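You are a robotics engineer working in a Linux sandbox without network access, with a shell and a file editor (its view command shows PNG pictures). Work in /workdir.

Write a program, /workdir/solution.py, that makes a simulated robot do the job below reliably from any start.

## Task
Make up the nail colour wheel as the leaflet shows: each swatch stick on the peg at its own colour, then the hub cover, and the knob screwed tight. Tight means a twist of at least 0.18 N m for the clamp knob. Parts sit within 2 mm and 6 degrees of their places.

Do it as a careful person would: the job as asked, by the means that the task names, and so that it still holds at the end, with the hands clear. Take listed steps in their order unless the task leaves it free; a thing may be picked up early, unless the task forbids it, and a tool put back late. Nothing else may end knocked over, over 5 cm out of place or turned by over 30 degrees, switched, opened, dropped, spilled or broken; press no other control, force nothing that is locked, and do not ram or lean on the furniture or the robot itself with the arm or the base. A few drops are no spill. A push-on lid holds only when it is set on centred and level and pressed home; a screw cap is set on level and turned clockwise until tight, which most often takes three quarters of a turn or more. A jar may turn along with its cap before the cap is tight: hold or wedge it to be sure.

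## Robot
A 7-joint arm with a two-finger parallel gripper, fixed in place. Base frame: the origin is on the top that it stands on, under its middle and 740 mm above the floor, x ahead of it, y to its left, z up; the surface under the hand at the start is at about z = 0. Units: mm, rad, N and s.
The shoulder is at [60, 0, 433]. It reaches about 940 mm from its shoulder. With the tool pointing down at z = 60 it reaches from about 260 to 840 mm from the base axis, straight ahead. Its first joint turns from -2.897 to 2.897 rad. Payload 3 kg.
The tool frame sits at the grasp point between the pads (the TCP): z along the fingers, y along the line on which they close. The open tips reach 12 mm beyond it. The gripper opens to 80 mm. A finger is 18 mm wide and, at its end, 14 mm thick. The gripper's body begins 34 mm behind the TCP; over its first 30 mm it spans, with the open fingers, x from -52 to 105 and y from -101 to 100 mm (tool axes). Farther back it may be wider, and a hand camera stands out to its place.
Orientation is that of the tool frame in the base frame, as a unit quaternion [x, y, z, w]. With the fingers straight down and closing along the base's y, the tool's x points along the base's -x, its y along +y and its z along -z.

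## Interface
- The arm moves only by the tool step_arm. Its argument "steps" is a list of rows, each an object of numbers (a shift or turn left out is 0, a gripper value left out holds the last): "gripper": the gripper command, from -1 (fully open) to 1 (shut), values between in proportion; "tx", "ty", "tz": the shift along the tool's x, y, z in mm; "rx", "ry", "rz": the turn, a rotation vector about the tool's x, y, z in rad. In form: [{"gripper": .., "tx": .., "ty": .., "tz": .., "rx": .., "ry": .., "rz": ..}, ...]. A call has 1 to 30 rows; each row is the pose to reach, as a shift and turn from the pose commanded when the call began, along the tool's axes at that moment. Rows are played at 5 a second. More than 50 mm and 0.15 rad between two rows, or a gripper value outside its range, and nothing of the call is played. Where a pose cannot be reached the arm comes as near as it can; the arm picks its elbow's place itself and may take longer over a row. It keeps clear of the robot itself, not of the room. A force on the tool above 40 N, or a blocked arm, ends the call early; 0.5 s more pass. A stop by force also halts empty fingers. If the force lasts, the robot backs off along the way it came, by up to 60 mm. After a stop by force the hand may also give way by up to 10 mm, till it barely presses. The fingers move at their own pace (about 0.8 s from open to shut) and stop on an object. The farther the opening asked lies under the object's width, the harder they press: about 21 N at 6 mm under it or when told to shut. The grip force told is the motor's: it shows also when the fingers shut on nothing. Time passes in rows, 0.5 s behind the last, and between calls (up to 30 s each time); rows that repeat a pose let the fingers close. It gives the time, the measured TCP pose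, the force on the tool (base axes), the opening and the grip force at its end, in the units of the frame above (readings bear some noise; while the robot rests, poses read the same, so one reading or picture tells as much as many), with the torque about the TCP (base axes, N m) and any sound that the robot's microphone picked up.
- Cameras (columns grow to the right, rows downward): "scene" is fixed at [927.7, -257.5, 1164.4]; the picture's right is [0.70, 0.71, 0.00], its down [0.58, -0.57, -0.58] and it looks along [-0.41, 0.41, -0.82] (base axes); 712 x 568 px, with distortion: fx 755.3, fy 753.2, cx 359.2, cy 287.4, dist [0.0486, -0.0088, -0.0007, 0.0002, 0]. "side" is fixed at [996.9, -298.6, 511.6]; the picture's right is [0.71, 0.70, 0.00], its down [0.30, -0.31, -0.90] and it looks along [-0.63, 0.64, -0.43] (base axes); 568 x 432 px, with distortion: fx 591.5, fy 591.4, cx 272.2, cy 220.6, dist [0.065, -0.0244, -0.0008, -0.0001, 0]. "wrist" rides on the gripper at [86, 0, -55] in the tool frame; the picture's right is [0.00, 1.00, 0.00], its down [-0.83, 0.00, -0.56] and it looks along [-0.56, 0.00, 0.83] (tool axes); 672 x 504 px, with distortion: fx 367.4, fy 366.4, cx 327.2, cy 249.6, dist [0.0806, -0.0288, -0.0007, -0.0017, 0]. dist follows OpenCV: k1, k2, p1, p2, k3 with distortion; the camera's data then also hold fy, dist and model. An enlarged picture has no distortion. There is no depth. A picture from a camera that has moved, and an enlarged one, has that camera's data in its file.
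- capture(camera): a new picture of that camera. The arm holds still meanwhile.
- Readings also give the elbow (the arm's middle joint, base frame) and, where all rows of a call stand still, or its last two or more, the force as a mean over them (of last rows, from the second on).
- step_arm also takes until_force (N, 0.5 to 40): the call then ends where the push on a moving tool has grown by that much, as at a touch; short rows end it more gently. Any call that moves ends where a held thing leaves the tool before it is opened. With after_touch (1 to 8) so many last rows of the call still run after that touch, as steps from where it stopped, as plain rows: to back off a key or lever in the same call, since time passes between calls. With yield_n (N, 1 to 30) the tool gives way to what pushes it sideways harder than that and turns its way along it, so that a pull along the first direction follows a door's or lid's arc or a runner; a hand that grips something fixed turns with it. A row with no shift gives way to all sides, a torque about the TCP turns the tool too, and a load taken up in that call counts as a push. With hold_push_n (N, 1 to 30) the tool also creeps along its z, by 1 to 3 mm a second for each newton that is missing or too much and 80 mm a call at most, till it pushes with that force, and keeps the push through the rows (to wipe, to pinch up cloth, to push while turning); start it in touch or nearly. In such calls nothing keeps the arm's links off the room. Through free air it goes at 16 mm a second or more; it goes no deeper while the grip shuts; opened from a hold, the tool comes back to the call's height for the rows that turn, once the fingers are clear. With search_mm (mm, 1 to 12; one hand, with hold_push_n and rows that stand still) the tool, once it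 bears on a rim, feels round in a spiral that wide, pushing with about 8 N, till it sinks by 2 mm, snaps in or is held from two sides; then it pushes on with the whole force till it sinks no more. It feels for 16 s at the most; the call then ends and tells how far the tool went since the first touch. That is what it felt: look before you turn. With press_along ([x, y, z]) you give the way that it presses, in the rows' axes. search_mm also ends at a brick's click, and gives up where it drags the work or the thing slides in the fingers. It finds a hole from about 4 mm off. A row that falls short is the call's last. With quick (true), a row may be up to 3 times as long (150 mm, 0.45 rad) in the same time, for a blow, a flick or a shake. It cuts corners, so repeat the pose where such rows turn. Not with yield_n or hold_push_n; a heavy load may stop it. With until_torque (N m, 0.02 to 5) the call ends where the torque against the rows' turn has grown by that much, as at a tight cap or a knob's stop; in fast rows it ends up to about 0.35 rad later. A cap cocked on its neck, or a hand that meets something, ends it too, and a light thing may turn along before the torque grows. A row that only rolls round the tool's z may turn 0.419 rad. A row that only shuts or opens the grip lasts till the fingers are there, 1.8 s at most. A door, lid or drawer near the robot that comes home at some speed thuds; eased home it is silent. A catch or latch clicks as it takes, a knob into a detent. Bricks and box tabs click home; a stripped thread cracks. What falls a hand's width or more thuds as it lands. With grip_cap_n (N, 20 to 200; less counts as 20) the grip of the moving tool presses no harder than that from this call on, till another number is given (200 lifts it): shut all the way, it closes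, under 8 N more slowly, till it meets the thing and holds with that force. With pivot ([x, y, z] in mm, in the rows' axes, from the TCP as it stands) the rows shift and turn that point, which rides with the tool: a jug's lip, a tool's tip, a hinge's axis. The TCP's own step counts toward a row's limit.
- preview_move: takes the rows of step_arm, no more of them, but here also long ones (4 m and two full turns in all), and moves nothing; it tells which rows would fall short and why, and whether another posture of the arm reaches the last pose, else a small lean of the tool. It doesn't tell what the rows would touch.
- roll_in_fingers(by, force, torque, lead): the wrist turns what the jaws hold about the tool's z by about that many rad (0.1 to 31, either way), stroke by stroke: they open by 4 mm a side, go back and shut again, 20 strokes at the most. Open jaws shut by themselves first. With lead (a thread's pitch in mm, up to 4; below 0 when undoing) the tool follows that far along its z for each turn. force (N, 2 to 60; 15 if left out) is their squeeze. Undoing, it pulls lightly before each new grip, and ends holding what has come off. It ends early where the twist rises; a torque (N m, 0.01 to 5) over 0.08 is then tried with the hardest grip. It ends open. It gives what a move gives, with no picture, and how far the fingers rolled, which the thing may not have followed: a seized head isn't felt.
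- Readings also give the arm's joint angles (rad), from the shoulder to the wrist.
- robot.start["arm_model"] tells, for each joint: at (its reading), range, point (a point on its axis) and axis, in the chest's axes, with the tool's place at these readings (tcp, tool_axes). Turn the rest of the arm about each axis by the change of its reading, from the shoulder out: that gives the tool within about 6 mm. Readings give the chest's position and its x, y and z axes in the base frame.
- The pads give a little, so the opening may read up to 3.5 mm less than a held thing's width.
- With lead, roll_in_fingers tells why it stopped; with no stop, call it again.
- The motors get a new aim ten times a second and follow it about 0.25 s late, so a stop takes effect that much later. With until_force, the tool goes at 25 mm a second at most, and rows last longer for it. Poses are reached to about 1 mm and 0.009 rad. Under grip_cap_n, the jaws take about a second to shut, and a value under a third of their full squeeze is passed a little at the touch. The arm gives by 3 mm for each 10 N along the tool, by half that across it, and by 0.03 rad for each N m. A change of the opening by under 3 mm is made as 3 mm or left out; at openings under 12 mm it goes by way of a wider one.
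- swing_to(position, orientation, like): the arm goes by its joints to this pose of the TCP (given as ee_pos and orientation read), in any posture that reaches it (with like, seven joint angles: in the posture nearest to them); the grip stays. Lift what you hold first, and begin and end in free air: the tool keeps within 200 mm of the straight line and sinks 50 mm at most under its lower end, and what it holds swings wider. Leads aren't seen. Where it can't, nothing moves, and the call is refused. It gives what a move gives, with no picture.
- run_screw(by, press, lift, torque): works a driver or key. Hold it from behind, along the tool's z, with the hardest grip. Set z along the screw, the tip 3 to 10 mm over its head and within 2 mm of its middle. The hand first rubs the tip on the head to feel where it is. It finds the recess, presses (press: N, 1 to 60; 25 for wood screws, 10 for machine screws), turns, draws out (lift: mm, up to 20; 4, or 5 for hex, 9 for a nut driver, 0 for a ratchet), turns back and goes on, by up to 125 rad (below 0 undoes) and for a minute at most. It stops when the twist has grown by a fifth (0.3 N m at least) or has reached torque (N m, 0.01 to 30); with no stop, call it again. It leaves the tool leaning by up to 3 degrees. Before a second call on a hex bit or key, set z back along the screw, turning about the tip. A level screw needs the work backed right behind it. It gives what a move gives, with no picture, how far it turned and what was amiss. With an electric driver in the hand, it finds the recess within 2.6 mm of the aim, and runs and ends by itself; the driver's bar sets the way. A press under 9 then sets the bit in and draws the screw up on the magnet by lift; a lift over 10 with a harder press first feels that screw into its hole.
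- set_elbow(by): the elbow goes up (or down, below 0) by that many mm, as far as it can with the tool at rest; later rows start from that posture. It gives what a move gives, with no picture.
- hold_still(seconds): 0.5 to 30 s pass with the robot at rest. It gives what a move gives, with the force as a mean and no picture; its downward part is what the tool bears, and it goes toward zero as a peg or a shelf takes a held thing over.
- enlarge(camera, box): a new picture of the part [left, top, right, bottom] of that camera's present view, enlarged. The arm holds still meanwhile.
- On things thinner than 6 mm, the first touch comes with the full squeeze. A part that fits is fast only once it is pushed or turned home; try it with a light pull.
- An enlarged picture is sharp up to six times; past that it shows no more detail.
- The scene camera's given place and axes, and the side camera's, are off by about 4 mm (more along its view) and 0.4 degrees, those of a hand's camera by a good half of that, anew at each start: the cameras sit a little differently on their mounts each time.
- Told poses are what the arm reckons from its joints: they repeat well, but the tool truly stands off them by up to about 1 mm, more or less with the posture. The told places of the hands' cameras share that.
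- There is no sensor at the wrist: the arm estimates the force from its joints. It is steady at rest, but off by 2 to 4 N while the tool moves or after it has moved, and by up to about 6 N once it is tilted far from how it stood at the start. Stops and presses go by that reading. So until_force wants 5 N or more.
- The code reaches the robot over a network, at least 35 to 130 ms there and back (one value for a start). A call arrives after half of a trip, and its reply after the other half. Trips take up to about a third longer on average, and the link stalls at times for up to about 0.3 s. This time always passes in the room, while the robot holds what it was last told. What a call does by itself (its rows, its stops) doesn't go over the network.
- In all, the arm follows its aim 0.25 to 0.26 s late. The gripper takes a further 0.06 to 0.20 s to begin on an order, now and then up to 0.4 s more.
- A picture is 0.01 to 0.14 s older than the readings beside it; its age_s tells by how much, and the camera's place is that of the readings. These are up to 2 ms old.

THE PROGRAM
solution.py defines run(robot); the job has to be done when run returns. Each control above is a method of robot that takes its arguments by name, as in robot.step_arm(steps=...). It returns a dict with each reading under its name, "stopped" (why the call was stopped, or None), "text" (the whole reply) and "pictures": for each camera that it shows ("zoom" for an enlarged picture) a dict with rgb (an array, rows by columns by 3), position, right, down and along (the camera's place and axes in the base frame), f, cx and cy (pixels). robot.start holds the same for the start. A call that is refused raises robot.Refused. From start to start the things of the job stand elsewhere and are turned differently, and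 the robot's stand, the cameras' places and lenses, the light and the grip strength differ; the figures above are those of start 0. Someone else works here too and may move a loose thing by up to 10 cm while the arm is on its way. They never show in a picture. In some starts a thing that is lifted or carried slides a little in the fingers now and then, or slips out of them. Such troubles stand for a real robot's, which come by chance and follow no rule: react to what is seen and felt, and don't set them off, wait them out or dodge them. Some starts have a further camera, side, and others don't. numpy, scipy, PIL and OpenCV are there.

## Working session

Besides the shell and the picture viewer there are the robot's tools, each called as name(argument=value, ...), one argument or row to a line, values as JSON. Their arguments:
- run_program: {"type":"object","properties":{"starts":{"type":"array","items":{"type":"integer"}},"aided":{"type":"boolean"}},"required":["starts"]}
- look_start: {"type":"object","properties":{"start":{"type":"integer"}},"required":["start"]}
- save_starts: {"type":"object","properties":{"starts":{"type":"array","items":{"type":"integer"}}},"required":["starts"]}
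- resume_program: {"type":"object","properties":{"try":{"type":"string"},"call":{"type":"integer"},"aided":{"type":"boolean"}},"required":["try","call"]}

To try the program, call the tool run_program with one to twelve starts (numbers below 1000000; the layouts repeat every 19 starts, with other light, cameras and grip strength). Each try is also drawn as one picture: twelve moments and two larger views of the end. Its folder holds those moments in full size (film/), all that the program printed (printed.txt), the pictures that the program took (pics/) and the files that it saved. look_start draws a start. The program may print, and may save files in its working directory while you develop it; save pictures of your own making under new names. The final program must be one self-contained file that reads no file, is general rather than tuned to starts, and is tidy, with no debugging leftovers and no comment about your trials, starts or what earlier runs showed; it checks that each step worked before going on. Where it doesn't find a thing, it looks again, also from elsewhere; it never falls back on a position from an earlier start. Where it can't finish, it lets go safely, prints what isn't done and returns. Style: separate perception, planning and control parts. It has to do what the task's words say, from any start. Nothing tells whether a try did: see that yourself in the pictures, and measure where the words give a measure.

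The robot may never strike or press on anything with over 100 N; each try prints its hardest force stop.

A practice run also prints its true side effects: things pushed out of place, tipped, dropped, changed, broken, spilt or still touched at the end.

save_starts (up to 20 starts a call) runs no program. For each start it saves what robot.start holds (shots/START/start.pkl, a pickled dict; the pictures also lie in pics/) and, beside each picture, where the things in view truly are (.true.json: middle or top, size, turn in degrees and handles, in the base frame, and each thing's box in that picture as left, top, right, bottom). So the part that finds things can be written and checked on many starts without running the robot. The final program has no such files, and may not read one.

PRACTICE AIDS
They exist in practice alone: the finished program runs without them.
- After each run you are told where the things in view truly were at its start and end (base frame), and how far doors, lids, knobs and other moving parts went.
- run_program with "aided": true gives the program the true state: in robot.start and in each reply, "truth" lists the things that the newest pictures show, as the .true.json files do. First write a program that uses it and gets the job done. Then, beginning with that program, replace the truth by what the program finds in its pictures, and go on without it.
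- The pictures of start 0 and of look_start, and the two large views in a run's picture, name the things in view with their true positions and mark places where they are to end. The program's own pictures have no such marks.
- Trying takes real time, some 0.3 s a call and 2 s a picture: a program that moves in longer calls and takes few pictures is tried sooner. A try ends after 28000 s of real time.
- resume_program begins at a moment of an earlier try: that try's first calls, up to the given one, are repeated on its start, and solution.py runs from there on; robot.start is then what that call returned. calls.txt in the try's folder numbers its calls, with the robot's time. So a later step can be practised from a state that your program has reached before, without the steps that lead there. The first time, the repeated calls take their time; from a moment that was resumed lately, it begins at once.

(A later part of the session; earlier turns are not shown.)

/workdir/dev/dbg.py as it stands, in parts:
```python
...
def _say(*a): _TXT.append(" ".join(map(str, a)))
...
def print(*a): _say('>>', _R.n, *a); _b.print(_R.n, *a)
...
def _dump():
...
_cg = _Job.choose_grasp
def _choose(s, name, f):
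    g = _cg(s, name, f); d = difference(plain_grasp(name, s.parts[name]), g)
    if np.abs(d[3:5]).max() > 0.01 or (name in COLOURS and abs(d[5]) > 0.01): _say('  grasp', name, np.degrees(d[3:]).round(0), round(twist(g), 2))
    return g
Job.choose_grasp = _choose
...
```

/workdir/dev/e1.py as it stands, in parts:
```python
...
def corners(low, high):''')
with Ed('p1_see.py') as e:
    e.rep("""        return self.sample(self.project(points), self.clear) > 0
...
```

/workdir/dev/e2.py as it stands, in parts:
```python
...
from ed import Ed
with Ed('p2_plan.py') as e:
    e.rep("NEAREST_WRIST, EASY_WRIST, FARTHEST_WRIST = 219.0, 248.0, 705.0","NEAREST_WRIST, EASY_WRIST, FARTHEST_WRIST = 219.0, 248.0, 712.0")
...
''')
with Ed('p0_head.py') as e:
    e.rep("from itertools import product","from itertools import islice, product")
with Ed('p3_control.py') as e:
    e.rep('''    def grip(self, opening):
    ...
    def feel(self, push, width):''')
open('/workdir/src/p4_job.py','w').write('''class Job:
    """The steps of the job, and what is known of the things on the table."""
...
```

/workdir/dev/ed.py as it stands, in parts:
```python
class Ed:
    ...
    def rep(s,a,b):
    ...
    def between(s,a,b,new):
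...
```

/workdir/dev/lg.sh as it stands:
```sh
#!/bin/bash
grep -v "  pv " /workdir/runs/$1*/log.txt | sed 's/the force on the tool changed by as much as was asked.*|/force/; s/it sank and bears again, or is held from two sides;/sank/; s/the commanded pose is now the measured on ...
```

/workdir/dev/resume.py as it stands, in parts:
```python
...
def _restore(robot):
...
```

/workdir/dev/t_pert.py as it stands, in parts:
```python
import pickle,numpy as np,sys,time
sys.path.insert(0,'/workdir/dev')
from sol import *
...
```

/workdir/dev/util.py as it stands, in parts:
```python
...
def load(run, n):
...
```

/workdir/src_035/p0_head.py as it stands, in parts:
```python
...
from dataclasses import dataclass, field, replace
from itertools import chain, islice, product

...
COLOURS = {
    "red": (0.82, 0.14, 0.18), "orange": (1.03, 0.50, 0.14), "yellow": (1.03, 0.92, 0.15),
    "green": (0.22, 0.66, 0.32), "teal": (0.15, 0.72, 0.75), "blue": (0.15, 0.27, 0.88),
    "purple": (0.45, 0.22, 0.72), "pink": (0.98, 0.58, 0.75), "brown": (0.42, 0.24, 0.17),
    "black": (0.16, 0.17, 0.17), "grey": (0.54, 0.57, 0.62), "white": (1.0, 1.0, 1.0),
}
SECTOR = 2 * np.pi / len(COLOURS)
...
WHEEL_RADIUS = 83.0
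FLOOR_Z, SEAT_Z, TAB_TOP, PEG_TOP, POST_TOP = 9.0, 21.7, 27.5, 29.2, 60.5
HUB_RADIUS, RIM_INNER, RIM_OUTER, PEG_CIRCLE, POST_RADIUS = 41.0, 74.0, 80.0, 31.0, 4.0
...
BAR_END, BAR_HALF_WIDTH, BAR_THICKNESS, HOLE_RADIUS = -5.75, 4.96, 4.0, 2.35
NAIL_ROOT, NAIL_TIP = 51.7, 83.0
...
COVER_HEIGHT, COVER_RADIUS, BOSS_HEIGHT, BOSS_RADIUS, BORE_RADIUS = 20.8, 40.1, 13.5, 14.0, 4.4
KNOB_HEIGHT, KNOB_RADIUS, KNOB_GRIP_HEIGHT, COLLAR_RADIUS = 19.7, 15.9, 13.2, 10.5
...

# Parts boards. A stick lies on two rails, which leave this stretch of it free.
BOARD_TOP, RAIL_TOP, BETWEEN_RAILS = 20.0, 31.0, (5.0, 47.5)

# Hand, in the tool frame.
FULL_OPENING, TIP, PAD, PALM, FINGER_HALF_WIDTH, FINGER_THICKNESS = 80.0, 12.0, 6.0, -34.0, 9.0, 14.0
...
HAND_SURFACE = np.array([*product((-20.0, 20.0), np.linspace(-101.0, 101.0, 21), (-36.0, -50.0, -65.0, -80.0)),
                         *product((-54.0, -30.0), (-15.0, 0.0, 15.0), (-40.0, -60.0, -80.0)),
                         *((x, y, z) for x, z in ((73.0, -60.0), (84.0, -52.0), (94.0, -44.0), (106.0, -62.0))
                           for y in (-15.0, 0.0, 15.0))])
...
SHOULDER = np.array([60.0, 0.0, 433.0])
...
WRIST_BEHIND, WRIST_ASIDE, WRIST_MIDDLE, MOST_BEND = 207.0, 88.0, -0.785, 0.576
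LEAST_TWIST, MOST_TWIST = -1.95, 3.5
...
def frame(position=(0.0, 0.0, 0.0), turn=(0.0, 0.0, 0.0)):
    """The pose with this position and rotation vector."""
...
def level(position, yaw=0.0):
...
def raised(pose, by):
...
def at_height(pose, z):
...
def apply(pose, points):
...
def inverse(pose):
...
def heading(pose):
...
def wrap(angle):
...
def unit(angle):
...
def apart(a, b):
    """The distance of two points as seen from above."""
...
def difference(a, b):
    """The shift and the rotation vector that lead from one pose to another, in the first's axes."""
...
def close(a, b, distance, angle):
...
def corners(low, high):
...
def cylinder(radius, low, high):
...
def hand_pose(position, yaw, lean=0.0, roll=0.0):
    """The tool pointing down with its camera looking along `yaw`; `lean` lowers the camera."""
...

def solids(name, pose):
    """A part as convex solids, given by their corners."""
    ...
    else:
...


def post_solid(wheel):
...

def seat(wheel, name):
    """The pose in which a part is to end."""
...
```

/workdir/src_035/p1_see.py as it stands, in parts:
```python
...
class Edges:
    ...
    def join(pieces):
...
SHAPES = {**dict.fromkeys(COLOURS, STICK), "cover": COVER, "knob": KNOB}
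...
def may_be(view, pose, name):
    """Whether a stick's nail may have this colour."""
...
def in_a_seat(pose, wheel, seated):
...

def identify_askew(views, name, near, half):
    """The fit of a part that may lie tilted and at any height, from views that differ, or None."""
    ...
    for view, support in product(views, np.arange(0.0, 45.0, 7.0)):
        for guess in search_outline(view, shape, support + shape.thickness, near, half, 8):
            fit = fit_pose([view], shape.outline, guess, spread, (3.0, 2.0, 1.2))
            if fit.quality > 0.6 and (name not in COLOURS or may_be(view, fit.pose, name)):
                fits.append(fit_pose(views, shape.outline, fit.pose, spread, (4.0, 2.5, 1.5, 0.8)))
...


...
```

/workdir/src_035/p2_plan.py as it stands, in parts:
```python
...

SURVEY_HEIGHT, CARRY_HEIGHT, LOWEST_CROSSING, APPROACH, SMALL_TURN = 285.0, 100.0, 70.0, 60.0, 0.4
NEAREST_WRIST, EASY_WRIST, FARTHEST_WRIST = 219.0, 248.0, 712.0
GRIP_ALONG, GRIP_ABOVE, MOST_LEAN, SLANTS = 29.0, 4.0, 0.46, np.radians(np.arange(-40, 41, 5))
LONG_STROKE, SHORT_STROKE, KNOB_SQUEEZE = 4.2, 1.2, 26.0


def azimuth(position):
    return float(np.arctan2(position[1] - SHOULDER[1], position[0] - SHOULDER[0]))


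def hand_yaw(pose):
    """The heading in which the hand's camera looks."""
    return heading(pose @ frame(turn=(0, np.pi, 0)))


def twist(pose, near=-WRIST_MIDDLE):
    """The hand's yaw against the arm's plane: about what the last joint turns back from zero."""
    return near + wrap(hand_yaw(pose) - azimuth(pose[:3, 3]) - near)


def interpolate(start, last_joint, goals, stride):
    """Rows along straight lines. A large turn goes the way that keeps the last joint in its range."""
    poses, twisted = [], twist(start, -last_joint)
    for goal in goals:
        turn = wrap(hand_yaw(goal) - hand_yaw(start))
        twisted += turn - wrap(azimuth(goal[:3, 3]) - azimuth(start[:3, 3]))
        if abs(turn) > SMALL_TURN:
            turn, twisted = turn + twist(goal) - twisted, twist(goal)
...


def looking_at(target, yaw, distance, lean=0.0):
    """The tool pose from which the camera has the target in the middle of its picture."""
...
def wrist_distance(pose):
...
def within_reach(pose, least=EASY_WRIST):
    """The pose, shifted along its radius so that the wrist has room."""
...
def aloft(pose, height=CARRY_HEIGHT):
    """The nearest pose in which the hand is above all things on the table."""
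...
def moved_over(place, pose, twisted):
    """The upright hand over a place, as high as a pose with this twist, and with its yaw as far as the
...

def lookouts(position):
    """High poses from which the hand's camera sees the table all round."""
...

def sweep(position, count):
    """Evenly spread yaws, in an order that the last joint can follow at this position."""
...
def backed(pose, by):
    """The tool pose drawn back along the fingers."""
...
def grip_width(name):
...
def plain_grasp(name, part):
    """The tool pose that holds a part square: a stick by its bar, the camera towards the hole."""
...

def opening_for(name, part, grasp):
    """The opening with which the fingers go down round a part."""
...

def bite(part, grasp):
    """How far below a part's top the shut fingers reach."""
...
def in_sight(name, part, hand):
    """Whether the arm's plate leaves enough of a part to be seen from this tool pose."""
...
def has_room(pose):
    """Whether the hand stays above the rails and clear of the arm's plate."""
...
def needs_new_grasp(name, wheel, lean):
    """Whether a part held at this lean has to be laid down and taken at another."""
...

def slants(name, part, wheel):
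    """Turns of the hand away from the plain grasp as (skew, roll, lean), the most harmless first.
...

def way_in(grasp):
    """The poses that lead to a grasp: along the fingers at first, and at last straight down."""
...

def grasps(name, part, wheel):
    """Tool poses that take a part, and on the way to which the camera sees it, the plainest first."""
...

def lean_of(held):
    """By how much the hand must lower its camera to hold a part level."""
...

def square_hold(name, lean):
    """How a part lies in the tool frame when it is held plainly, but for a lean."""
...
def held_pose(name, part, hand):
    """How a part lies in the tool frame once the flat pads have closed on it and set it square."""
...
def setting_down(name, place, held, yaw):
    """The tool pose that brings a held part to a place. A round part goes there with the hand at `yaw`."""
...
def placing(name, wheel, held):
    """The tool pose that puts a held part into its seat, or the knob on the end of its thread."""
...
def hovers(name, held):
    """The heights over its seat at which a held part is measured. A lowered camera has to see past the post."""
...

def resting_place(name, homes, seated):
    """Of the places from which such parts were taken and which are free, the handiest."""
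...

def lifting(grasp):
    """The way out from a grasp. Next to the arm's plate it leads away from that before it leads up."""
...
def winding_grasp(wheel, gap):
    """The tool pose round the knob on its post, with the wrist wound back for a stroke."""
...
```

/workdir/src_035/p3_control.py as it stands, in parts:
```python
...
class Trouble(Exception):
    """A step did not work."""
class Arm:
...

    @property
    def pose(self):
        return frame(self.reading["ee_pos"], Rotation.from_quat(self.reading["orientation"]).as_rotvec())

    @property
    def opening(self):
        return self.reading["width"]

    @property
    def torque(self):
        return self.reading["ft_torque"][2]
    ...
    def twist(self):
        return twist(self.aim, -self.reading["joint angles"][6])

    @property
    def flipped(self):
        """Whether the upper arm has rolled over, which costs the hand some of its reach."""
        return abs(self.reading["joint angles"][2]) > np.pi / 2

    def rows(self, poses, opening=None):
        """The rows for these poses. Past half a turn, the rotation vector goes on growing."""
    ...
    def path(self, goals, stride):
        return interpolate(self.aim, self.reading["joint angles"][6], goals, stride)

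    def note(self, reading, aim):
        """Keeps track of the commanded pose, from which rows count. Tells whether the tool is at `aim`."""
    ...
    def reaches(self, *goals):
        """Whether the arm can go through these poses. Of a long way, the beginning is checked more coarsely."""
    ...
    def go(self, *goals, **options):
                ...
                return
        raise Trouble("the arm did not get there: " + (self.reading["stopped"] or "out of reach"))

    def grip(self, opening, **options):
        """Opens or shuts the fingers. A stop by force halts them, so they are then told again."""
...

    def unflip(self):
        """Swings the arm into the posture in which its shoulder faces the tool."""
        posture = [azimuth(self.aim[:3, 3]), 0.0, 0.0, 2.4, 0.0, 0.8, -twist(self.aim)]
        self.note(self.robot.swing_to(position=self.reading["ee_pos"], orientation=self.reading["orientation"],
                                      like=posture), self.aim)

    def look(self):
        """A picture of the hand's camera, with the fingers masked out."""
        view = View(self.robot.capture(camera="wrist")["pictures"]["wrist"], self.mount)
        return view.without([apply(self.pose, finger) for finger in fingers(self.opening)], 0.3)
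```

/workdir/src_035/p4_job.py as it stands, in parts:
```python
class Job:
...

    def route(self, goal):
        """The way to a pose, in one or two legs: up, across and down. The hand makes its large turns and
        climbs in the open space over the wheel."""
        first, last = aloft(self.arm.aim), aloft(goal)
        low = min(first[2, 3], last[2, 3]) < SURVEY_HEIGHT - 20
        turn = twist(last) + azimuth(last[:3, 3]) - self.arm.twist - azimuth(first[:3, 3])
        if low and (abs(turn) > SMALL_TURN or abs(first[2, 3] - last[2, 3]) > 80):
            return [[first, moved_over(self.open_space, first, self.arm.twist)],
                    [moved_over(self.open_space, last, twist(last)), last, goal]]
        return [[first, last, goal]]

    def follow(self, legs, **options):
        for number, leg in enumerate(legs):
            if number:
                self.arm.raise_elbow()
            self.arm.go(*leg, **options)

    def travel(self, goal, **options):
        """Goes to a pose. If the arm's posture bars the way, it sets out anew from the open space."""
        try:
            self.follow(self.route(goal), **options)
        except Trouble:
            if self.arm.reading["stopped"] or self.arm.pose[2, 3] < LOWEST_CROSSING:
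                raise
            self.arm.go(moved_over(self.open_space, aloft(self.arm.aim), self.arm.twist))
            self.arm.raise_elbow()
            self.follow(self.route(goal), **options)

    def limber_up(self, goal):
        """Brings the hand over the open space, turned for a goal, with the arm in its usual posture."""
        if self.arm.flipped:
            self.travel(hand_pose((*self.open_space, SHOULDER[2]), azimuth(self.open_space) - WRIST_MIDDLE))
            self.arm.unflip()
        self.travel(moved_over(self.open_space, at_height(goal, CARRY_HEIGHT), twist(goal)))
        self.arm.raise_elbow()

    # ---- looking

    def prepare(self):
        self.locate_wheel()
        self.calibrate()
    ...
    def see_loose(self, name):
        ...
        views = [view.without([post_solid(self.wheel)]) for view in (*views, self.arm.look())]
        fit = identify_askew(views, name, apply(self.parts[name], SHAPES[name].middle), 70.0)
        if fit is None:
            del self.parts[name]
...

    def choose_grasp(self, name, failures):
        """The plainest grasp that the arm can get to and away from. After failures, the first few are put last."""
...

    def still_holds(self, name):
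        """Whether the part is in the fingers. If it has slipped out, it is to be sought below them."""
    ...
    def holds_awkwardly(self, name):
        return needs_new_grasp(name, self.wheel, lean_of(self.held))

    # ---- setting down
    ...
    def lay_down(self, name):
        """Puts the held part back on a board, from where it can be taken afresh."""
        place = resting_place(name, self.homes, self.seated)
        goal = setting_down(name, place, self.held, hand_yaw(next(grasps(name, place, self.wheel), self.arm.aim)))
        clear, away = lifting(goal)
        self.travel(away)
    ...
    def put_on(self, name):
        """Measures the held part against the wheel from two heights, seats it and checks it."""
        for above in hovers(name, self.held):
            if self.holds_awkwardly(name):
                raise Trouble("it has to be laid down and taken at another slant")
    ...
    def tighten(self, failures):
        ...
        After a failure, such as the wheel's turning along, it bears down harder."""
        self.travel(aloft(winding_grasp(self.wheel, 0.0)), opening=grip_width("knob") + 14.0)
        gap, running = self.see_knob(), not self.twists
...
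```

```bash
cd /workdir && cat > dev/e3.py <<'E'
import sys; sys.path.insert(0,'/workdir/dev')
from ed import Ed
with Ed('p0_head.py') as e:
    e.rep('''# Parts boards. A stick lies on two rails, which leave this stretch of it free.
BOARD_TOP, RAIL_TOP, BETWEEN_RAILS = 20.0, 31.0, (5.0, 47.5)
''','''# Parts boards. A stick lies with these two stretches of it on rails.
BOARD_TOP, RAIL_TOP, RAILS = 20.0, 31.0, ((-8.0, 4.5), (48.0, 60.0))
''')
    e.rep('''def solids(name, pose):''','''def closing_room(width, opening):
    """Points of the tool frame all through the room that the fingers take as they shut on a width."""
    x, share, z, side = np.meshgrid(np.linspace(-FINGER_HALF_WIDTH, FINGER_HALF_WIDTH, 7), np.linspace(0.0, 1.0, 9),
                                    np.arange(TIP, PALM, -3.0), (-1, 1))
    span = (opening - width) / 2 + np.interp(z, (PALM, -6.0), (30.0, FINGER_THICKNESS))
    return np.stack([x, side * (width / 2 + share * span), z], -1).reshape(-1, 3)


def solids(name, pose):''')
    e.rep('''def seat(wheel, name):''','''def wheel_solids(wheel):
    peg = cylinder(HOLE_RADIUS, SEAT_Z, PEG_TOP) + [PEG_CIRCLE, 0, 0]
    rim = corners((RIM_INNER, -21.0, FLOOR_Z), (WHEEL_RADIUS, 21.0, TAB_TOP))
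    return [apply(wheel, cylinder(WHEEL_RADIUS, 0.0, FLOOR_Z)), apply(wheel, cylinder(HUB_RADIUS, FLOOR_Z, SEAT_Z)),
            post_solid(wheel), *(apply(wheel @ level((0, 0, 0), index * SECTOR), piece)
                                 for index, piece in product(range(len(COLOURS)), (peg, rim)))]


def board_solids(stick):
    """The stretch of board and rails under a stick, if it lies at their height."""
    if abs(stick[2, 3] - BAR_THICKNESS - RAIL_TOP) > 4.0:
        return []
    return [apply(level(stick[:3, 3] * [1, 1, 0], heading(stick)), corners((start, -30.0, 0.0), (end, 30.0, top)))
            for (start, end), top in zip([(RAILS[0][0], NAIL_TIP), *RAILS], (BOARD_TOP, RAIL_TOP, RAIL_TOP))]


def seat(wheel, name):''')
    e.rep('from itertools import chain, islice, product','from itertools import chain, islice, product')

with Ed('p2_plan.py') as e:
    e.rep('''LONG_STROKE, SHORT_STROKE, KNOB_SQUEEZE = 4.2, 1.2, 26.0
''','''LONG_STROKE, SHORT_STROKE, KNOB_SQUEEZE = 4.2, 1.2, 26.0

# Manners of grasping, the surest first, as the open fingers' play round the part, their clearance over what is
# below, and how far down the part they have to reach. A stick that lies flat is taken with the tips touching.
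MANNERS = ((10.0, 1.1, 6.0), (5.0, 1.1, 6.0), (8.0, -1.0, 4.0))


class Relief:
    """How high some convex solids stand over the table, on a grid of one millimetre."""

    HALF = 1100

    def __init__(self, bodies):
        self.heights = np.zeros((2 * self.HALF, 2 * self.HALF), np.float32)
        for body in sorted(bodies, key=lambda body: body[:, 2].max()):
            cv2.fillConvexPoly(self.heights, cv2.convexHull(self.cells(body)), float(body[:, 2].max()))

    def cells(self, points):
        return np.clip(np.round(points[:, :2]).astype(np.int32) + self.HALF, 0, 2 * self.HALF - 1)

    def clearance(self, points):
        columns, rows = self.cells(points).T
        return float(np.min(points[:, 2] - self.heights[rows, columns]))
''')
    e.between('def opening_for(','def bite(','''def opening_for(name, part, grasp, play):
    """The opening with which the fingers go down round a part."""
    along, across, _ = np.abs(part[:3, :3].T @ grasp[:3, 1]) if name in COLOURS else (0.0, 1.0, 0.0)
    return (grip_width(name) + play + 2 * FINGER_HALF_WIDTH * along) / across


def clearance(name, part, grasp, opening, relief):
    """How far the hand stays above the things round a part, and above the cover's disc or the knob's foot."""
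    points = apply(grasp, np.vstack([closing_room(grip_width(name), opening), HAND_SURFACE]))
    foot = {"cover": BOSS_HEIGHT, "knob": KNOB_HEIGHT}.get(name, np.inf)
    return min(relief.clearance(points), apply(inverse(part), points)[:, 2].min() + foot)


''')
    e.between('def slants(','def way_in(','''def variations(name, part, wheel):
    """Changes of the plain grasp as (skew, roll, lean, shift along a stick), the most harmless first.
    A stick rights itself against a skew as the fingers close. The rest stays, and may call for a second grasp."""
    if name in COLOURS:
        skews = {skew: 9 * abs(skew) + 10 * skew ** 2 for skew in SLANTS}
        shifts = {shift: 0.001 * abs(shift) + 18 * (abs(shift) > MOST_SHIFT) for shift in np.arange(-24.0, 13.0, 4.0)}
    else:
        skews = {azimuth(part[:3, 3]) - heading(part) + twisted: 0.2 * abs(twisted)
                 for twisted in np.linspace(LEAST_TWIST + 0.1, MOST_TWIST - 0.1, 21)}
        shifts = {0.0: 0.0}
    rolls = {roll: 14 * abs(roll) for roll in SLANTS if abs(roll) < (0.01 if name == "cover" else 0.36)}
    leans = {lean: 22 * abs(lean) + 6 * sum(needs_new_grasp(name, wheel, lean + give) for give in (-0.05, 0, 0.05))
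             for lean in SLANTS}
    return sorted(product(skews, rolls, leans, shifts),
                  key=lambda change: skews[change[0]] + rolls[change[1]] + leans[change[2]] + shifts[change[3]])


''')
    e.between('def grasps(','def lean_of(','''def grasps(name, part, wheel, relief):
    """Tool poses that take a part, each with the opening for it, the plainest first."""
    plain = plain_grasp(name, part)
    for (play, margin, depth), (skew, roll, lean, shift) in product(MANNERS, variations(name, part, wheel)):
        grasp = plain @ frame((-shift, 0, PAD), (0, 0, -skew)) @ frame(turn=(roll, 0, 0)) \\
            @ frame(turn=(0, -lean, 0)) @ frame((0, 0, -PAD))
        opening = opening_for(name, part, grasp, play)
        grasp = raised(grasp, max(0.0, margin - clearance(name, part, grasp, opening, relief)))
        if (bite(part, grasp) > depth + 3.0 * (name not in COLOURS)
                and NEAREST_WRIST + 5.0 < wrist_distance(grasp) < FARTHEST_WRIST
                and all(map(has_room, (grasp, *way_in(grasp))))):
            yield grasp, opening


def viewpoints(name, part, grasp):
    """Tool poses from which the camera sees a part, beginning with the one on the way to a grasp."""
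    middle = apply(part, SHAPES[name].middle)
    yaws = sorted(sweep(middle, 12), key=lambda yaw: abs(wrap(yaw - hand_yaw(grasp))))
    around = (within_reach(looking_at(middle, yaw, 170.0), NEAREST_WRIST + 5.0) for yaw in yaws)
    return (pose for pose in chain([backed(grasp, APPROACH)], around) if has_room(pose) and in_sight(name, part, pose))


''')
    e.rep('GRIP_ALONG, GRIP_ABOVE, MOST_LEAN, SLANTS = 29.0, 4.0, 0.46, np.radians(np.arange(-40, 41, 5))',
          'GRIP_ALONG, GRIP_ABOVE, MOST_SHIFT, MOST_LEAN, SLANTS = 29.0, 4.0, 7.0, 0.46, np.radians(np.arange(-40, 41, 5))')
    e.rep('''def square_hold(''','''def shift_of(name, held):
    """How far along a held stick the pads are from their plain place."""
    return apply(inverse(held), (0, 0, PAD))[0] - GRIP_ALONG if name in COLOURS else 0.0


def square_hold(''')
    e.between('def resting_place(','def lifting(','''def resting_place(name, homes, loose):
    """Of the places from which such parts were taken, the handiest at which no loose part lies."""
    def drawback(place):
        taken = any(apart(apply(place, SHAPES[name].middle), apply(pose, SHAPES[other].middle)) < 30.0
                    for other, pose in loose.items())
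        return taken, abs(apart(place[:3, 3], SHOULDER) - 480.0)

    return min((place for owner, place in homes.items() if SHAPES[owner] is SHAPES[name]), key=drawback)


''')
    e.rep('''def lookouts(''','''def leaning_out(pose, angle):
    """The tool pose, tipped so that the fingers point away from the shoulder."""
    return frame(pose[:3, 3], -angle * unit(azimuth(pose[:3, 3]) + np.pi / 2)) @ frame(-pose[:3, 3]) @ pose


def lookouts(''')
    e.rep('def interpolate(start, last_joint, goals, stride):','def interpolate(start, twisted, goals, stride):')
    e.rep('''    """Rows along straight lines. A large turn goes the way that keeps the last joint in its range."""
    poses, twisted = [], twist(start, -last_joint)
''','''    """Rows along straight lines from a pose with this twist. A large turn goes the way that keeps the last
    joint in its range."""
    poses = []
''')

with Ed('p3_control.py') as e:
    e.rep('''        return twist(self.aim, -self.reading["joint angles"][6])
''','''        forearm_roll, bend, hand_roll = self.reading["joint angles"][4:]
        return twist(self.aim, -hand_roll - forearm_roll * np.cos(bend))
''')
    e.rep('''        """Whether the upper arm has rolled over, which costs the hand some of its reach."""
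        return abs(self.reading["joint angles"][2]) > np.pi / 2
''','''        """Whether the upper arm or the forearm has rolled over, which costs the hand some of its reach."""
        return np.abs(self.reading["joint angles"])[[2, 4]].max() > np.pi / 2
''')
    e.rep('interpolate(self.aim, self.reading["joint angles"][6], goals, stride)','interpolate(self.aim, self.twist, goals, stride)')
    e.between('    def unflip(self):','    def look(self):','''    def unflip(self):
        """Rises to the shoulder's height, leaning as the wrist needs, and swings into the usual posture."""
        high = at_height(self.aim, SHOULDER[2])
        self.go(next(filter(self.reaches, (leaning_out(high, angle) for angle in np.arange(0.0, 1.3, 0.2))), high))
        facing = azimuth(high[:3, 3])
        goal = hand_pose(high[:3, 3], facing - WRIST_MIDDLE)
        self.note(self.robot.swing_to(position=goal[:3, 3].tolist(),
                                      orientation=Rotation.from_matrix(goal[:3, :3]).as_quat().tolist(),
                                      like=[facing, 0.0, 0.0, 2.4, 0.0, 0.8, WRIST_MIDDLE]), goal)

''')

with Ed('p4_job.py') as e:
    e.between('    def travel(self','    # ---- looking','''    def travel(self, goal, **options):
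        """Goes to a pose. If the arm's posture bars the way, it sets out anew from the open space."""
        try:
            self.follow(self.route(goal), **options)
        except Trouble:
            if self.arm.reading["stopped"] or self.arm.pose[2, 3] < LOWEST_CROSSING:
                raise
            self.limber_up(goal)
            self.follow(self.route(goal), **options)

    def limber_up(self, goal):
        """Brings the hand over the open space, turned for a goal, with the arm in its usual posture."""
        first = aloft(self.arm.aim)
        self.arm.move(first, moved_over(self.open_space, first, self.arm.twist))
        if apart(self.arm.pose[:3, 3], self.open_space) > 30.0 or self.arm.reading["stopped"]:
            raise Trouble("the arm did not get back over the wheel")
        self.arm.raise_elbow()
        if self.arm.flipped:
            self.arm.unflip()
        self.arm.go(moved_over(self.open_space, at_height(goal, CARRY_HEIGHT), twist(goal)))
        self.arm.raise_elbow()

''')
    e.between('    def choose_grasp(','    def still_holds(','''    def loose_besides(self, name):
        return {other: self.parts[other] for other in self.missing(self.parts) if other != name}

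    def relief(self, name):
        """The heights of all known things but one part."""
        places = {**self.loose_besides(name), **{other: seat(self.wheel, other) for other in self.seated}}
        homes = {**self.parts, **self.homes}
        return Relief([*wheel_solids(self.wheel), *(solid for other in places for solid in solids(other, places[other])),
                       *(solid for other in homes if other in COLOURS for solid in board_solids(homes[other]))])

    def choose_grasp(self, name, failures):
        """The plainest grasp that the arm can get to and away from, with its opening, or None.
        After failures, the first few are put last."""
        options = grasps(name, self.parts[name], self.wheel, self.relief(name))
        tried = list(islice(options, 4 * failures))
        for grasp, opening in chain(islice(options, 120), tried):
            way_there, (clear, away) = sum(self.route(backed(grasp, APPROACH)), []), lifting(grasp)
            if self.arm.reaches(*way_there, *way_in(grasp), raised(grasp, -2.0), clear, away, aloft(away)):
                return grasp, opening
        return None

    def seek(self, name, failures):
        """Goes to where a part was last known, and measures it."""
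        if name not in self.parts:
            self.survey()
            if name not in self.parts:
                raise Trouble("it was not found")
        part = self.parts[name]
        plain = plain_grasp(name, part), None
        self.limber_up(next(grasps(name, part, self.wheel, self.relief(name)), plain)[0])
        for pose in viewpoints(name, part, (self.choose_grasp(name, failures) or plain)[0]):
            if self.arm.reaches(*sum(self.route(pose), [])):
                self.travel(pose, opening=grip_width(name) + 14.0)
                self.parts[name] = self.see_loose(name)
                self.homes.setdefault(name, self.parts[name])
                return
        del self.parts[name]
        raise Trouble("it cannot be looked at")

    def take(self, name, failures):
        self.seek(name, failures)
        choice = self.choose_grasp(name, failures)
        if choice is None:
            raise Trouble("it is out of reach")
        grasp, opening = choice
        way = way_in(grasp)
        if not close(way[0], self.arm.aim, 80.0, 0.4):
            self.travel(way[0])
        self.arm.go(way[0], opening=opening)
        if self.arm.move(*way[1:], stride=8.0, until_force=10.0):
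            self.arm.move(grasp, stride=4.0, until_force=8.0)
        if not close(grasp, self.arm.pose, 5.5, 0.05):
            self.arm.move(backed(self.arm.aim, 30.0), stride=10.0)
            raise Trouble("the fingers met something beside it")
        self.arm.grip(0.0)
        if not self.arm.holds(grip_width(name)):
            self.arm.grip(opening)
            self.arm.move(*way[::-1], stride=20.0)
            raise Trouble("the fingers did not close on it")
        self.held = held_pose(name, self.parts[name], self.arm.pose)
        clear, away = lifting(self.arm.aim)
        self.arm.go(clear, stride=10.0)
        self.arm.go(away)

''')
    e.rep('''        return needs_new_grasp(name, self.wheel, lean_of(self.held))
''','''        return abs(shift_of(name, self.held)) > MOST_SHIFT or needs_new_grasp(name, self.wheel, lean_of(self.held))
''')
    e.rep('''        place = resting_place(name, self.homes, self.seated)
        goal = setting_down(name, place, self.held, hand_yaw(next(grasps(name, place, self.wheel), self.arm.aim)))
''','''        place = resting_place(name, self.homes, self.loose_besides(name))
        grasp, _ = next(grasps(name, place, self.wheel, self.relief(name)), (self.arm.aim, None))
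        goal = setting_down(name, place, self.held, hand_yaw(grasp))
''')
    e.rep('''        for above in hovers(name, self.held):
''','''        self.limber_up(placing(name, self.wheel, self.held))
        for above in hovers(name, self.held):
''')
    e.rep('''        self.travel(aloft(winding_grasp(self.wheel, 0.0)), opening''','''        self.limber_up(winding_grasp(self.wheel, 0.0))
        self.travel(aloft(winding_grasp(self.wheel, 0.0)), opening''')
    e.rep('''        fit = identify_askew(views, name, apply(self.parts[name], SHAPES[name].middle), 70.0)
''','''        fit = identify_askew(views, name, apply(self.parts[name], SHAPES[name].middle), self.wheel, self.seated)
''')
with Ed('p1_see.py') as e:
    e.rep('def identify_askew(views, name, near, half):','def identify_askew(views, name, near, wheel, seated):')
    e.rep('support + shape.thickness, near, half, 8):','support + shape.thickness, near, 70.0, 8):')
    e.rep('''            if fit.quality > 0.6 and (name not in COLOURS or may_be(view, fit.pose, name)):''',
          '''            if fit.quality > 0.6 and (name not in COLOURS or (
                    may_be(view, fit.pose, name) and not in_a_seat(fit.pose, wheel, seated))):''')
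E
python3 dev/e3.py && dev/mk.sh && cat > dev/t_room.py <<'E'
import pickle,numpy as np,sys,time
sys.path.insert(0,'/workdir/dev')
from sol import *
np.set_printoptions(suppress=True,linewidth=200)
L=pickle.load(open('/workdir/dev/layouts.pkl','rb'))
def setup(lay):
    W=level((*L[lay][0][1][:2],0),np.radians(L[lay][0][2]+90))
    parts={name: level((c[0],c[1],35),np.radians(y))@frame((-38.6,0,0)) if name in COLOURS else level((c[0],c[1],40.8 if name=='cover' else 39.7)) for name,(_,c,y) in zip(SHAPES,L[lay][1:])}
    j=Job.__new__(Job); j.wheel=W; j.parts=parts; j.homes={}; j.seated=[]
    return j
def show(j,name):
    part=j.parts[name]; W=j.wheel; c=part[:3,3]
    t=time.time(); r=next(grasps(name,part,W,j.relief(name)),None); t=time.time()-t
    if r is None: return f'{name} NONE {t:.1f}s'
    g,op=r
    ax=g[:3,1]; roll=np.degrees(np.arcsin(ax[2])); lean=np.degrees(lean_of(inverse(g)@part)); skew=np.degrees(wrap(np.arctan2(ax[1],ax[0])-np.pi/2-(heading(part) if name in COLOURS else azimuth(c))))
    sh=shift_of(name,held_pose(name,part,g))
    v=next(viewpoints(name,part,g),None)
    vs='NOVIEW' if v is None else '' if close(v,backed(g,APPROACH),1,.01) else f'view{v[:3,3].round()}y{np.degrees(wrap(hand_yaw(v)-hand_yaw(g))):.0f}'
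    if abs(roll)+abs(lean)+abs(skew)+abs(sh)>1 or vs or abs(g[2,3]-39)>2: return f"{name} s{skew:.0f} r{roll:.0f} l{lean:.0f} a{sh:.0f} z{g[2,3]:.1f} o{op:.0f} {t:.1f}s {vs}"+' REGRASP'*needs_new_grasp(name,W,np.radians(lean))
if __name__=='__main__':
  for lay in L:
    j=setup(lay); s=[]
    for name in SHAPES:
        r=show(j,name); j.homes[name]=j.parts[name]; j.seated.append(name)
        if r: s.append(r)
    print(lay,' | '.join(s))
  j=setup(8); j.parts['cover']=level((137,228,40.8)); print(show(j,'cover'))
  j=setup(8); j.parts['red']=level((400,-100,4)); print(show(j,'red'))
  j=setup(8); j.seated=list(COLOURS)[1:]; j.homes=dict(j.parts); j.parts['red']=seat(j.wheel,'red'); print(show(j,'red'))
E
python3 dev/t_room.py
```

```text
0 cover s-1 r-0 l-15 a0 z42.3 o38 0.0s 
1 blue s25 r-15 l0 a4 z40.3 o31 0.3s  | pink s25 r-15 l-25 a0 z42.9 o31 1.7s  REGRASP | brown s0 r0 l5 a-0 z39.0 o20 0.0s  | white s5 r-0 l0 a4 z39.0 o22 0.0s 
2 red s5 r-0 l0 a-4 z39.0 o22 0.0s  | green s0 r0 l0 a-4 z39.0 o20 0.0s  | cover s-1 r-0 l-15 a0 z42.3 o38 0.0s 
3 cover s44 r-0 l-0 a0 z40.5 o38 0.0s 
4 green s0 r0 l0 a-4 z39.0 o20 0.0s  | cover s150 r0 l-0 a0 z40.5 o38 0.0s 
5 cover s-1 r-0 l-15 a0 z42.3 o38 0.0s  | knob s59 r-15 l-0 a0 z41.7 o42 0.0s 
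6 red s10 r-0 l5 a-4 z39.0 o23 0.0s  | green s0 r0 l15 a-4 z38.8 o20 0.1s  | cover s165 r0 l-0 a0 z40.5 o38 0.0s 
7 cover s165 r0 l-0 a0 z40.5 o38 0.0s 
8 cover s150 r0 l10 a0 z41.8 o38 0.0s 
9 red s15 r-0 l0 a0 z39.0 o25 0.0s  | green s5 r-0 l15 a-4 z38.8 o22 0.1s  | cover s-16 r-0 l-15 a0 z42.3 o38 0.0s 
10 cover s135 r0 l-0 a0 z40.5 o38 0.0s  | knob s44 r-5 l0 a0 z37.2 o42 0.0s 
11 cover s-1 r-0 l-15 a0 z42.3 o38 0.0s view[100. 288. 127.]y-29
12 cover s150 r0 l5 a0 z41.1 o38 0.0s 
13 cover s150 r0 l-0 a0 z40.5 o38 0.0s 
14 cover s-1 r-0 l-15 a0 z42.3 o38 0.0s view[119. 284. 127.]y-29
15 cover s-1 r-0 l-15 a0 z42.3 o38 0.0s  | knob s74 r-5 l-0 a0 z37.2 o42 0.0s 
16 cover s-1 r-0 l-15 a0 z42.3 o38 0.0s  | knob s29 r-5 l0 a0 z37.2 o42 0.0s 
17 green s0 r0 l0 a-4 z39.0 o20 0.0s  | cover s-1 r-0 l-15 a0 z42.3 o38 0.0s 
18 cover s29 r-0 l-0 a0 z40.5 o38 0.0s  | knob s-46 r5 l0 a0 z37.2 o42 0.0s 
cover s14 r-0 l-20 a0 z42.8 o38 0.0s view[144. 280. 127.]y-74
red s0 r0 l0 a0 z11.0 o18 8.4s Traceback (most recent call last):
  File "/workdir/dev/t_room.py", line 30, in <module>
    j=setup(8); j.seated=list(COLOURS)[1:]; j.homes=dict(j.parts); j.parts['red']=seat(j.wheel,'red'); print(show(j,'red'))
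                                                                                                             ~~~~^^^^^^^^^
  File "/workdir/dev/t_room.py", line 20, in show
    if abs(roll)+abs(lean)+abs(skew)+abs(sh)>1 or vs or abs(g[2,3]-39)>2: return f"{name} s{skew:.0f} r{roll:.0f} l{lean:.0f} a{sh:.0f} z{g[2,3]:.1f} o{op:.0f} {t:.1f}s {vs}"+' REGRASP'*needs_new_grasp(name,W,np.radians(lean))
                                                                                                                                                                               ~~~~~~~~~~^~~~~~~~~~~~~~~~~~~~~~~~~~~~~~~~~~~~~~~~~
TypeError: can't multiply sequence by non-int of type 'numpy.bool'
```

```bash
cd /workdir && cat > dev/e4.py <<'E'
import sys; sys.path.insert(0,'/workdir/dev')
from ed import Ed
with Ed('p4_job.py') as e:
    e.between('    def route(self','    # ---- looking','''    def route(self, goal):
        """The way to a pose, up, across and down, in two legs. Large turns and climbs are made in the open
        space over the wheel; the first leg leads there, and is empty if there are none."""
        first, last = aloft(self.arm.aim), aloft(goal)
        low = min(first[2, 3], last[2, 3]) < SURVEY_HEIGHT - 20
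        turn = twist(last) + azimuth(last[:3, 3]) - self.arm.twist - azimuth(first[:3, 3])
        if low and (abs(turn) > SMALL_TURN or abs(first[2, 3] - last[2, 3]) > 80):
            return self.way_back(), [moved_over(self.open_space, last, twist(last)), last, goal]
        return [], [first, last, goal]

    def way_back(self):
        first = aloft(self.arm.aim)
        return [first, moved_over(self.open_space, first, self.arm.twist)]

    def can_travel(self, goal, *further):
        return self.arm.reaches(*chain(*self.route(goal)), *further)

    def travel(self, goal, **options):
        """Goes to a pose. If the arm's posture bars the way, it sets out anew from the open space."""
        detour, way = self.route(goal)
        if detour:
            self.limber_up()
        try:
            self.arm.go(*way, **options)
        except Trouble:
            if not self.arm.is_free:
                raise
            self.limber_up()
            self.arm.go(*chain(*self.route(goal)), **options)

    def limber_up(self):
        """Brings the hand over the open space, and the arm into its usual posture."""
        way = self.way_back()
        if not self.arm.move(*way) and self.arm.is_free:
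            self.arm.move(way[-1])
        if not self.arm.is_free or apart(self.arm.pose[:3, 3], self.open_space) > 30.0:
            raise Trouble("the arm did not get back over the wheel: " + self.arm.hindrance)
        self.arm.raise_elbow()
        if self.arm.flipped:
            self.arm.unflip()

''')
    e.rep('''            way_there, (clear, away) = sum(self.route(backed(grasp, APPROACH)), []), lifting(grasp)
            if self.arm.reaches(*way_there, *way_in(grasp), raised(grasp, -2.0), clear, away, aloft(away)):
''','''            clear, away = lifting(grasp)
            if self.can_travel(*way_in(grasp), raised(grasp, -2.0), clear, away, aloft(away)):
''')
    e.rep('''        plain = plain_grasp(name, part), None
        self.limber_up(next(grasps(name, part, self.wheel, self.relief(name)), plain)[0])
        for pose in viewpoints(name, part, (self.choose_grasp(name, failures) or plain)[0]):
            if self.arm.reaches(*sum(self.route(pose), [])):
                self.travel(pose, opening=grip_width(name) + 14.0)
                self.parts[name] = self.see_loose(name)
                self.homes.setdefault(name, self.parts[name])
                return
        del self.parts[name]
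        raise Trouble("it cannot be looked at")
''','''        likely = next(grasps(name, part, self.wheel, self.relief(name)), (plain_grasp(name, part), None))
        self.travel(moved_over(self.open_space, at_height(likely[0], CARRY_HEIGHT), twist(likely[0])))
        self.limber_up()
        grasp, _ = self.choose_grasp(name, failures) or likely
        viewpoint = next(filter(self.can_travel, viewpoints(name, part, grasp)), None)
        if viewpoint is None:
            del self.parts[name]
            raise Trouble("it cannot be looked at")
        self.travel(viewpoint, opening=grip_width(name) + 14.0)
        self.parts[name] = self.see_loose(name)
        self.homes.setdefault(name, self.parts[name])
''')
    e.rep('''        self.limber_up(placing(name, self.wheel, self.held))
''','')
    e.rep('self.limber_up(winding_grasp(self.wheel, 0.0))','self.limber_up()')
with Ed('p3_control.py') as e:
    e.rep('''    def rows(self, poses''','''    @property
    def is_free(self):
        """Whether nothing has stopped the tool, and it is high enough to move across the table."""
        return not self.reading["stopped"] and self.pose[2, 3] > LOWEST_CROSSING

    @property
    def hindrance(self):
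        return self.reading["stopped"] or "out of reach"

    def rows(self, poses''')
    e.rep('''(self.reading["stopped"] or "out of reach"))

    def grip''','''self.hindrance)

    def grip''')
E
python3 dev/e4.py && python3 - <<'E'
s=open('/workdir/dev/dbg.py').read()
s=s.replace("""    g = _cg(s, name, f); d = difference(plain_grasp(name, s.parts[name]), g)
    if np.abs(d[3:5]).max() > 0.01 or (name in COLOURS and abs(d[5]) > 0.01): _say('  grasp', name, np.degrees(d[3:]).round(0), round(twist(g), 2))
    return g""","""    r = _cg(s, name, f)
    if r is None: _say('  NO grasp', name); return r
    g = r[0]; d = difference(plain_grasp(name, s.parts[name]), g)
    if np.abs(d[3:5]).max() > 0.01 or (name in COLOURS and abs(d[5]) > 0.01) or np.abs(d[:3]).max() > 1: _say('  grasp', name, d[:3].round(1), np.degrees(d[3:]).round(0), round(r[1]), round(twist(g), 2))
    return r""")
open('/workdir/dev/dbg.py','w').write(s)
s=open('/workdir/dev/t_room.py').read().replace("*needs_new_grasp(name,W,np.radians(lean))","*bool(needs_new_grasp(name,W,np.radians(lean)))")
open('/workdir/dev/t_room.py','w').write(s)
E
dev/mk.sh; python3 dev/t_room.py | tail -3
cat > dev/b_flip.py <<'E'
def run(robot):
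    job = _restore(robot)
    try:
        if 'purple' not in job.seated: job.seated.append('purple')
        print('joints', job.arm.reading['joint angles'])
        job.assemble('pink')
        job.assemble('brown')
        print(job.seated)
    finally: _dump()
E
python3 dev/resume.py 035_start58 209 dev/b_flip.py
```

```text
cover s14 r-0 l-20 a0 z42.8 o38 0.0s view[144. 280. 127.]y-74
red s0 r0 l0 a0 z11.0 o18 8.7s 
red s0 r0 l-30 a-0 z34.2 o20 1.6s  REGRASP
```

resume_program(
  try="035_start58",
  call=209,
  aided=true,
)

```text
start 58: the program ran to its end; ended at 496 s after 107 calls; force stops 0; side effects: none; picture: runs/036_start58/film.png
truly, at the start (base frame, mm): colour wheel base middle [326.0, -100.0, 30.0], turned -67.0 degrees; swatch stick middle [418.0, 106.0, 34.0], turned 67.0 degrees; swatch stick middle [180.0, -254.0, 34.0], turned -141.0 degrees; swatch stick middle [523.0, 62.0, 34.0], turned 67.0 degrees; swatch stick middle [383.0, 121.0, 34.0], turned 67.0 degrees; swatch stick middle [228.0, -313.0, 34.0], turned -141.0 degrees; swatch stick middle [132.0, -195.0, 34.0], turned -141.0 degrees; swatch stick middle [488.0, 77.0, 34.0], turned 67.0 degrees; swatch stick middle [108.0, -166.0, 34.0], turned -141.0 degrees; swatch stick middle [558.0, 48.0, 34.0], turned 67.0 degrees; swatch stick middle [204.0, -283.0, 34.0], turned -141.0 degrees; swatch stick middle [453.0, 92.0, 34.0], turned 67.0 degrees; swatch stick middle [156.0, -225.0, 34.0], turned -141.0 degrees; hub cover middle [515.0, 191.0, 31.0], turned 67.0 degrees; clamp knob middle [67.0, -297.0, 31.0], turned 39.0 degrees; colour wheel parts board middle [491.0, 133.0, 16.0], turned -113.0 degrees
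truly, at the end (base frame, mm): colour wheel base middle [328.0, -102.0, 30.0], turned -69.0 degrees; swatch stick middle [393.0, -77.0, 24.0], turned 21.0 degrees; swatch stick middle [397.0, -113.0, 24.0], turned -9.0 degrees; swatch stick middle [382.0, -146.0, 24.0], turned -39.0 degrees; swatch stick middle [353.0, -167.0, 24.0], turned -69.0 degrees; swatch stick middle [317.0, -171.0, 24.0], turned -99.0 degrees; swatch stick middle [285.0, -157.0, 24.0], turned -129.0 degrees; swatch stick middle [263.0, -128.0, 24.0], turned -159.0 degrees; swatch stick middle [259.0, -92.0, 24.0], turned 171.0 degrees; swatch stick middle [273.0, -58.0, 24.0], turned 141.0 degrees; swatch stick middle [204.0, -283.0, 34.0], turned -141.0 degrees; swatch stick middle [453.0, 92.0, 34.0], turned 67.0 degrees; swatch stick middle [156.0, -225.0, 34.0], turned -141.0 degrees; hub cover middle [515.0, 191.0, 31.0], turned 67.0 degrees; clamp knob middle [67.0, -297.0, 31.0], turned 39.0 degrees; colour wheel parts board middle [127.0, -273.0, 16.0], turned -141.0 degrees
209 joints [-0.459, 0.457, 0.154, 2.604, 2.391, -0.117, 0.049]
219 pink: the arm did not get there: out of reach
245 pink: it has to be laid down and taken at another slant
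316 ['red', 'orange', 'yellow', 'green', 'teal', 'blue', 'purple', 'pink', 'brown']
```

```bash
cd /workdir && dev/lg.sh 036 260 | grep -v "track_wheel \[\|fit_held\|pickcol\|fit_seated"; grep "  pv" runs/036*/log.txt | head -5 | cut -c1-200; sed -n 209,226p runs/036*/calls.txt
```

```text
>> 209 joints [-0.459, 0.457, 0.154, 2.604, 2.391, -0.117, 0.049]
   miss 219 [ -0.6  -0.1 199.6] [ 0.1 -0.   0. ] [ 369.4 -119.4  233.4] -1.95 [-0.929, 0.258, 0.642, 2.384, 2.857, -0.569, -0.885]
>> 219 pink: the arm did not get there: out of reach
   [228 358s swing_to] [370.4, -119.1, 432.9] F=[-2.0, -1.6, 0.8] T=[0.16, -0.14, -0.01] w=14.0   | 
  grasp pink [-6.2  2.5 -4.4] [ 21.  26. -20.] 31 -0.9
  238 identify_askew pink [ 137.6 -141.9   35.5] [  -0.9    0.6 -140.5] q=0.98 end:1.00 hol:0.96 nai:1.00 roo:1.00 sid:0.97
  grasp pink [-1.1  2.2 -3.7] [ 20.  16. -27.] 34 -0.79
>> 245 pink: it has to be laid down and taken at another slant
   [251 400s step_arm] [519.6, 56.0, 45.0] F=[-0.3, -1.2, 0.1] T=[0.23, 0.04, -0.12] w=8.6 row 8: force 
  grasp pink [-3.5 -0.   0. ] [-0. -5. -5.] 22 1.13
  264 identify_askew pink [508.1  30.6  34.8] [ 0.9  0.1 66.9] q=0.92 end:1.00 hol:1.00 nai:1.00 roo:1.00 sid:0.75
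  grasp pink [0.5 0.5 0. ] [ 5. -5. -0.] 20 1.05
   [279 436s step_arm] [269.1, -92.4, 35.8] F=[-1.0, 0.0, 1.4] T=[0.28, 0.12, -0.18] w=9.0 row 4: force 
   [280 439s step_arm] [267.9, -92.1, 29.1] F=[-0.5, -0.9, 1.0] T=[0.08, 0.2, -0.02] w=9.0 row 5: sank   | 
  grasp brown [0.5 0.  0. ] [ 0. -5. -0.] 20 1.1
  296 identify_askew brown [542.6  11.7  36.2] [-0.2  0.2 67.2] q=0.97 end:1.00 hol:1.00 nai:1.00 roo:1.00 sid:0.90
  grasp brown [0.5 0.  0. ] [ 0. -5. -0.] 20 1.1
   [311 480s step_arm] [280.4, -63.9, 36.3] F=[-0.8, -0.6, -0.7] T=[0.04, -0.14, 0.08] w=9.0 row 4: force 
   [312 492s step_arm] [282.2, -65.3, 29.7] F=[3.5, -1.1, 0.5] T=[0.07, 0.08, -0.15] w=9.0 row 5: sank   | 
>> 316 ['red', 'orange', 'yellow', 'green', 'teal', 'blue', 'purple', 'pink', 'brown']
   pv 212  row 3, 4, 5, 6 (row 3: joint 5, 6 at its end (1 is at the shoulder); short by 29.0 mm and 0.0 rad; another posture of the arm reaches the last pose)
   pv 213  row 4, 5, 6 (row 4: joint 5, 6 at its end (1 is at the shoulder); short by 37.0 mm and 0.035 rad; another posture of the arm reaches the last pose)
   pv 214  row 5, 6 (row 5: joint 1, 5, 6 at its end (1 is at the shoulder); short by 35.0 mm and 0.035 rad; another posture of the arm reaches the last pose)
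   pv 215  row 6 (row 6: joint 1, 6 at its end (1 is at the shoulder); short by 28.0 mm and 0.052 rad; another posture of the arm reaches the last pose)
   pv 216  row 3 (row 3: joint 5 at its end (1 is at the shoulder); short by 9.0 mm and 0.017 rad; another posture of the arm reaches the last pose)
209 337.0 s capture
210 340.5 s step_arm
211 341.3 s set_elbow
212 341.4 s preview_move
213 341.4 s preview_move
214 341.5 s preview_move
215 341.6 s preview_move
216 341.6 s preview_move
217 341.7 s preview_move
218 341.7 s preview_move
219 343.2 s step_arm
220 346.1 s step_arm
221 347.0 s set_elbow
222 347.1 s preview_move
223 347.1 s preview_move
224 347.2 s preview_move
225 347.2 s preview_move
226 347.3 s preview_move
```

```bash
cd /workdir && cat > dev/e5.py <<'E'
import sys; sys.path.insert(0,'/workdir/dev')
from ed import Ed
with Ed('p3_control.py') as e:
    e.between('''        """Rises to the shoulder''','''        facing =''','''        """Rises towards the shoulder's height, leaning to spare the wrist, and swings into the usual posture."""
        high = at_height(self.aim, SHOULDER[2])
        self.move(leaning_out(high, 0.7))
        if self.pose[2, 3] < LOWEST_SWING:
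            raise Trouble("the arm did not get high enough to change its posture: " + self.hindrance)
''')
with Ed('p2_plan.py') as e:
    e.rep('SURVEY_HEIGHT, CARRY_HEIGHT, LOWEST_CROSSING, APPROACH, SMALL_TURN = 285.0, 100.0, 70.0, 60.0, 0.4',
          'SURVEY_HEIGHT, LOWEST_SWING, CARRY_HEIGHT, LOWEST_CROSSING = 285.0, 200.0, 100.0, 70.0\nAPPROACH, SMALL_TURN = 60.0, 0.4')
E
python3 dev/e5.py; cat > dev/b_flip.py <<'E'
def run(robot):
    job = _restore(robot)
    try:
        if 'purple' not in job.seated: job.seated.append('purple')
        print('joints', job.arm.reading['joint angles'])
        job.limber_up()
        print('joints', job.arm.reading['joint angles'], job.arm.reading['ee_pos'])
    finally: _dump()
E
python3 dev/resume.py 035_start58 209 dev/b_flip.py
```

```text
(no output)
```

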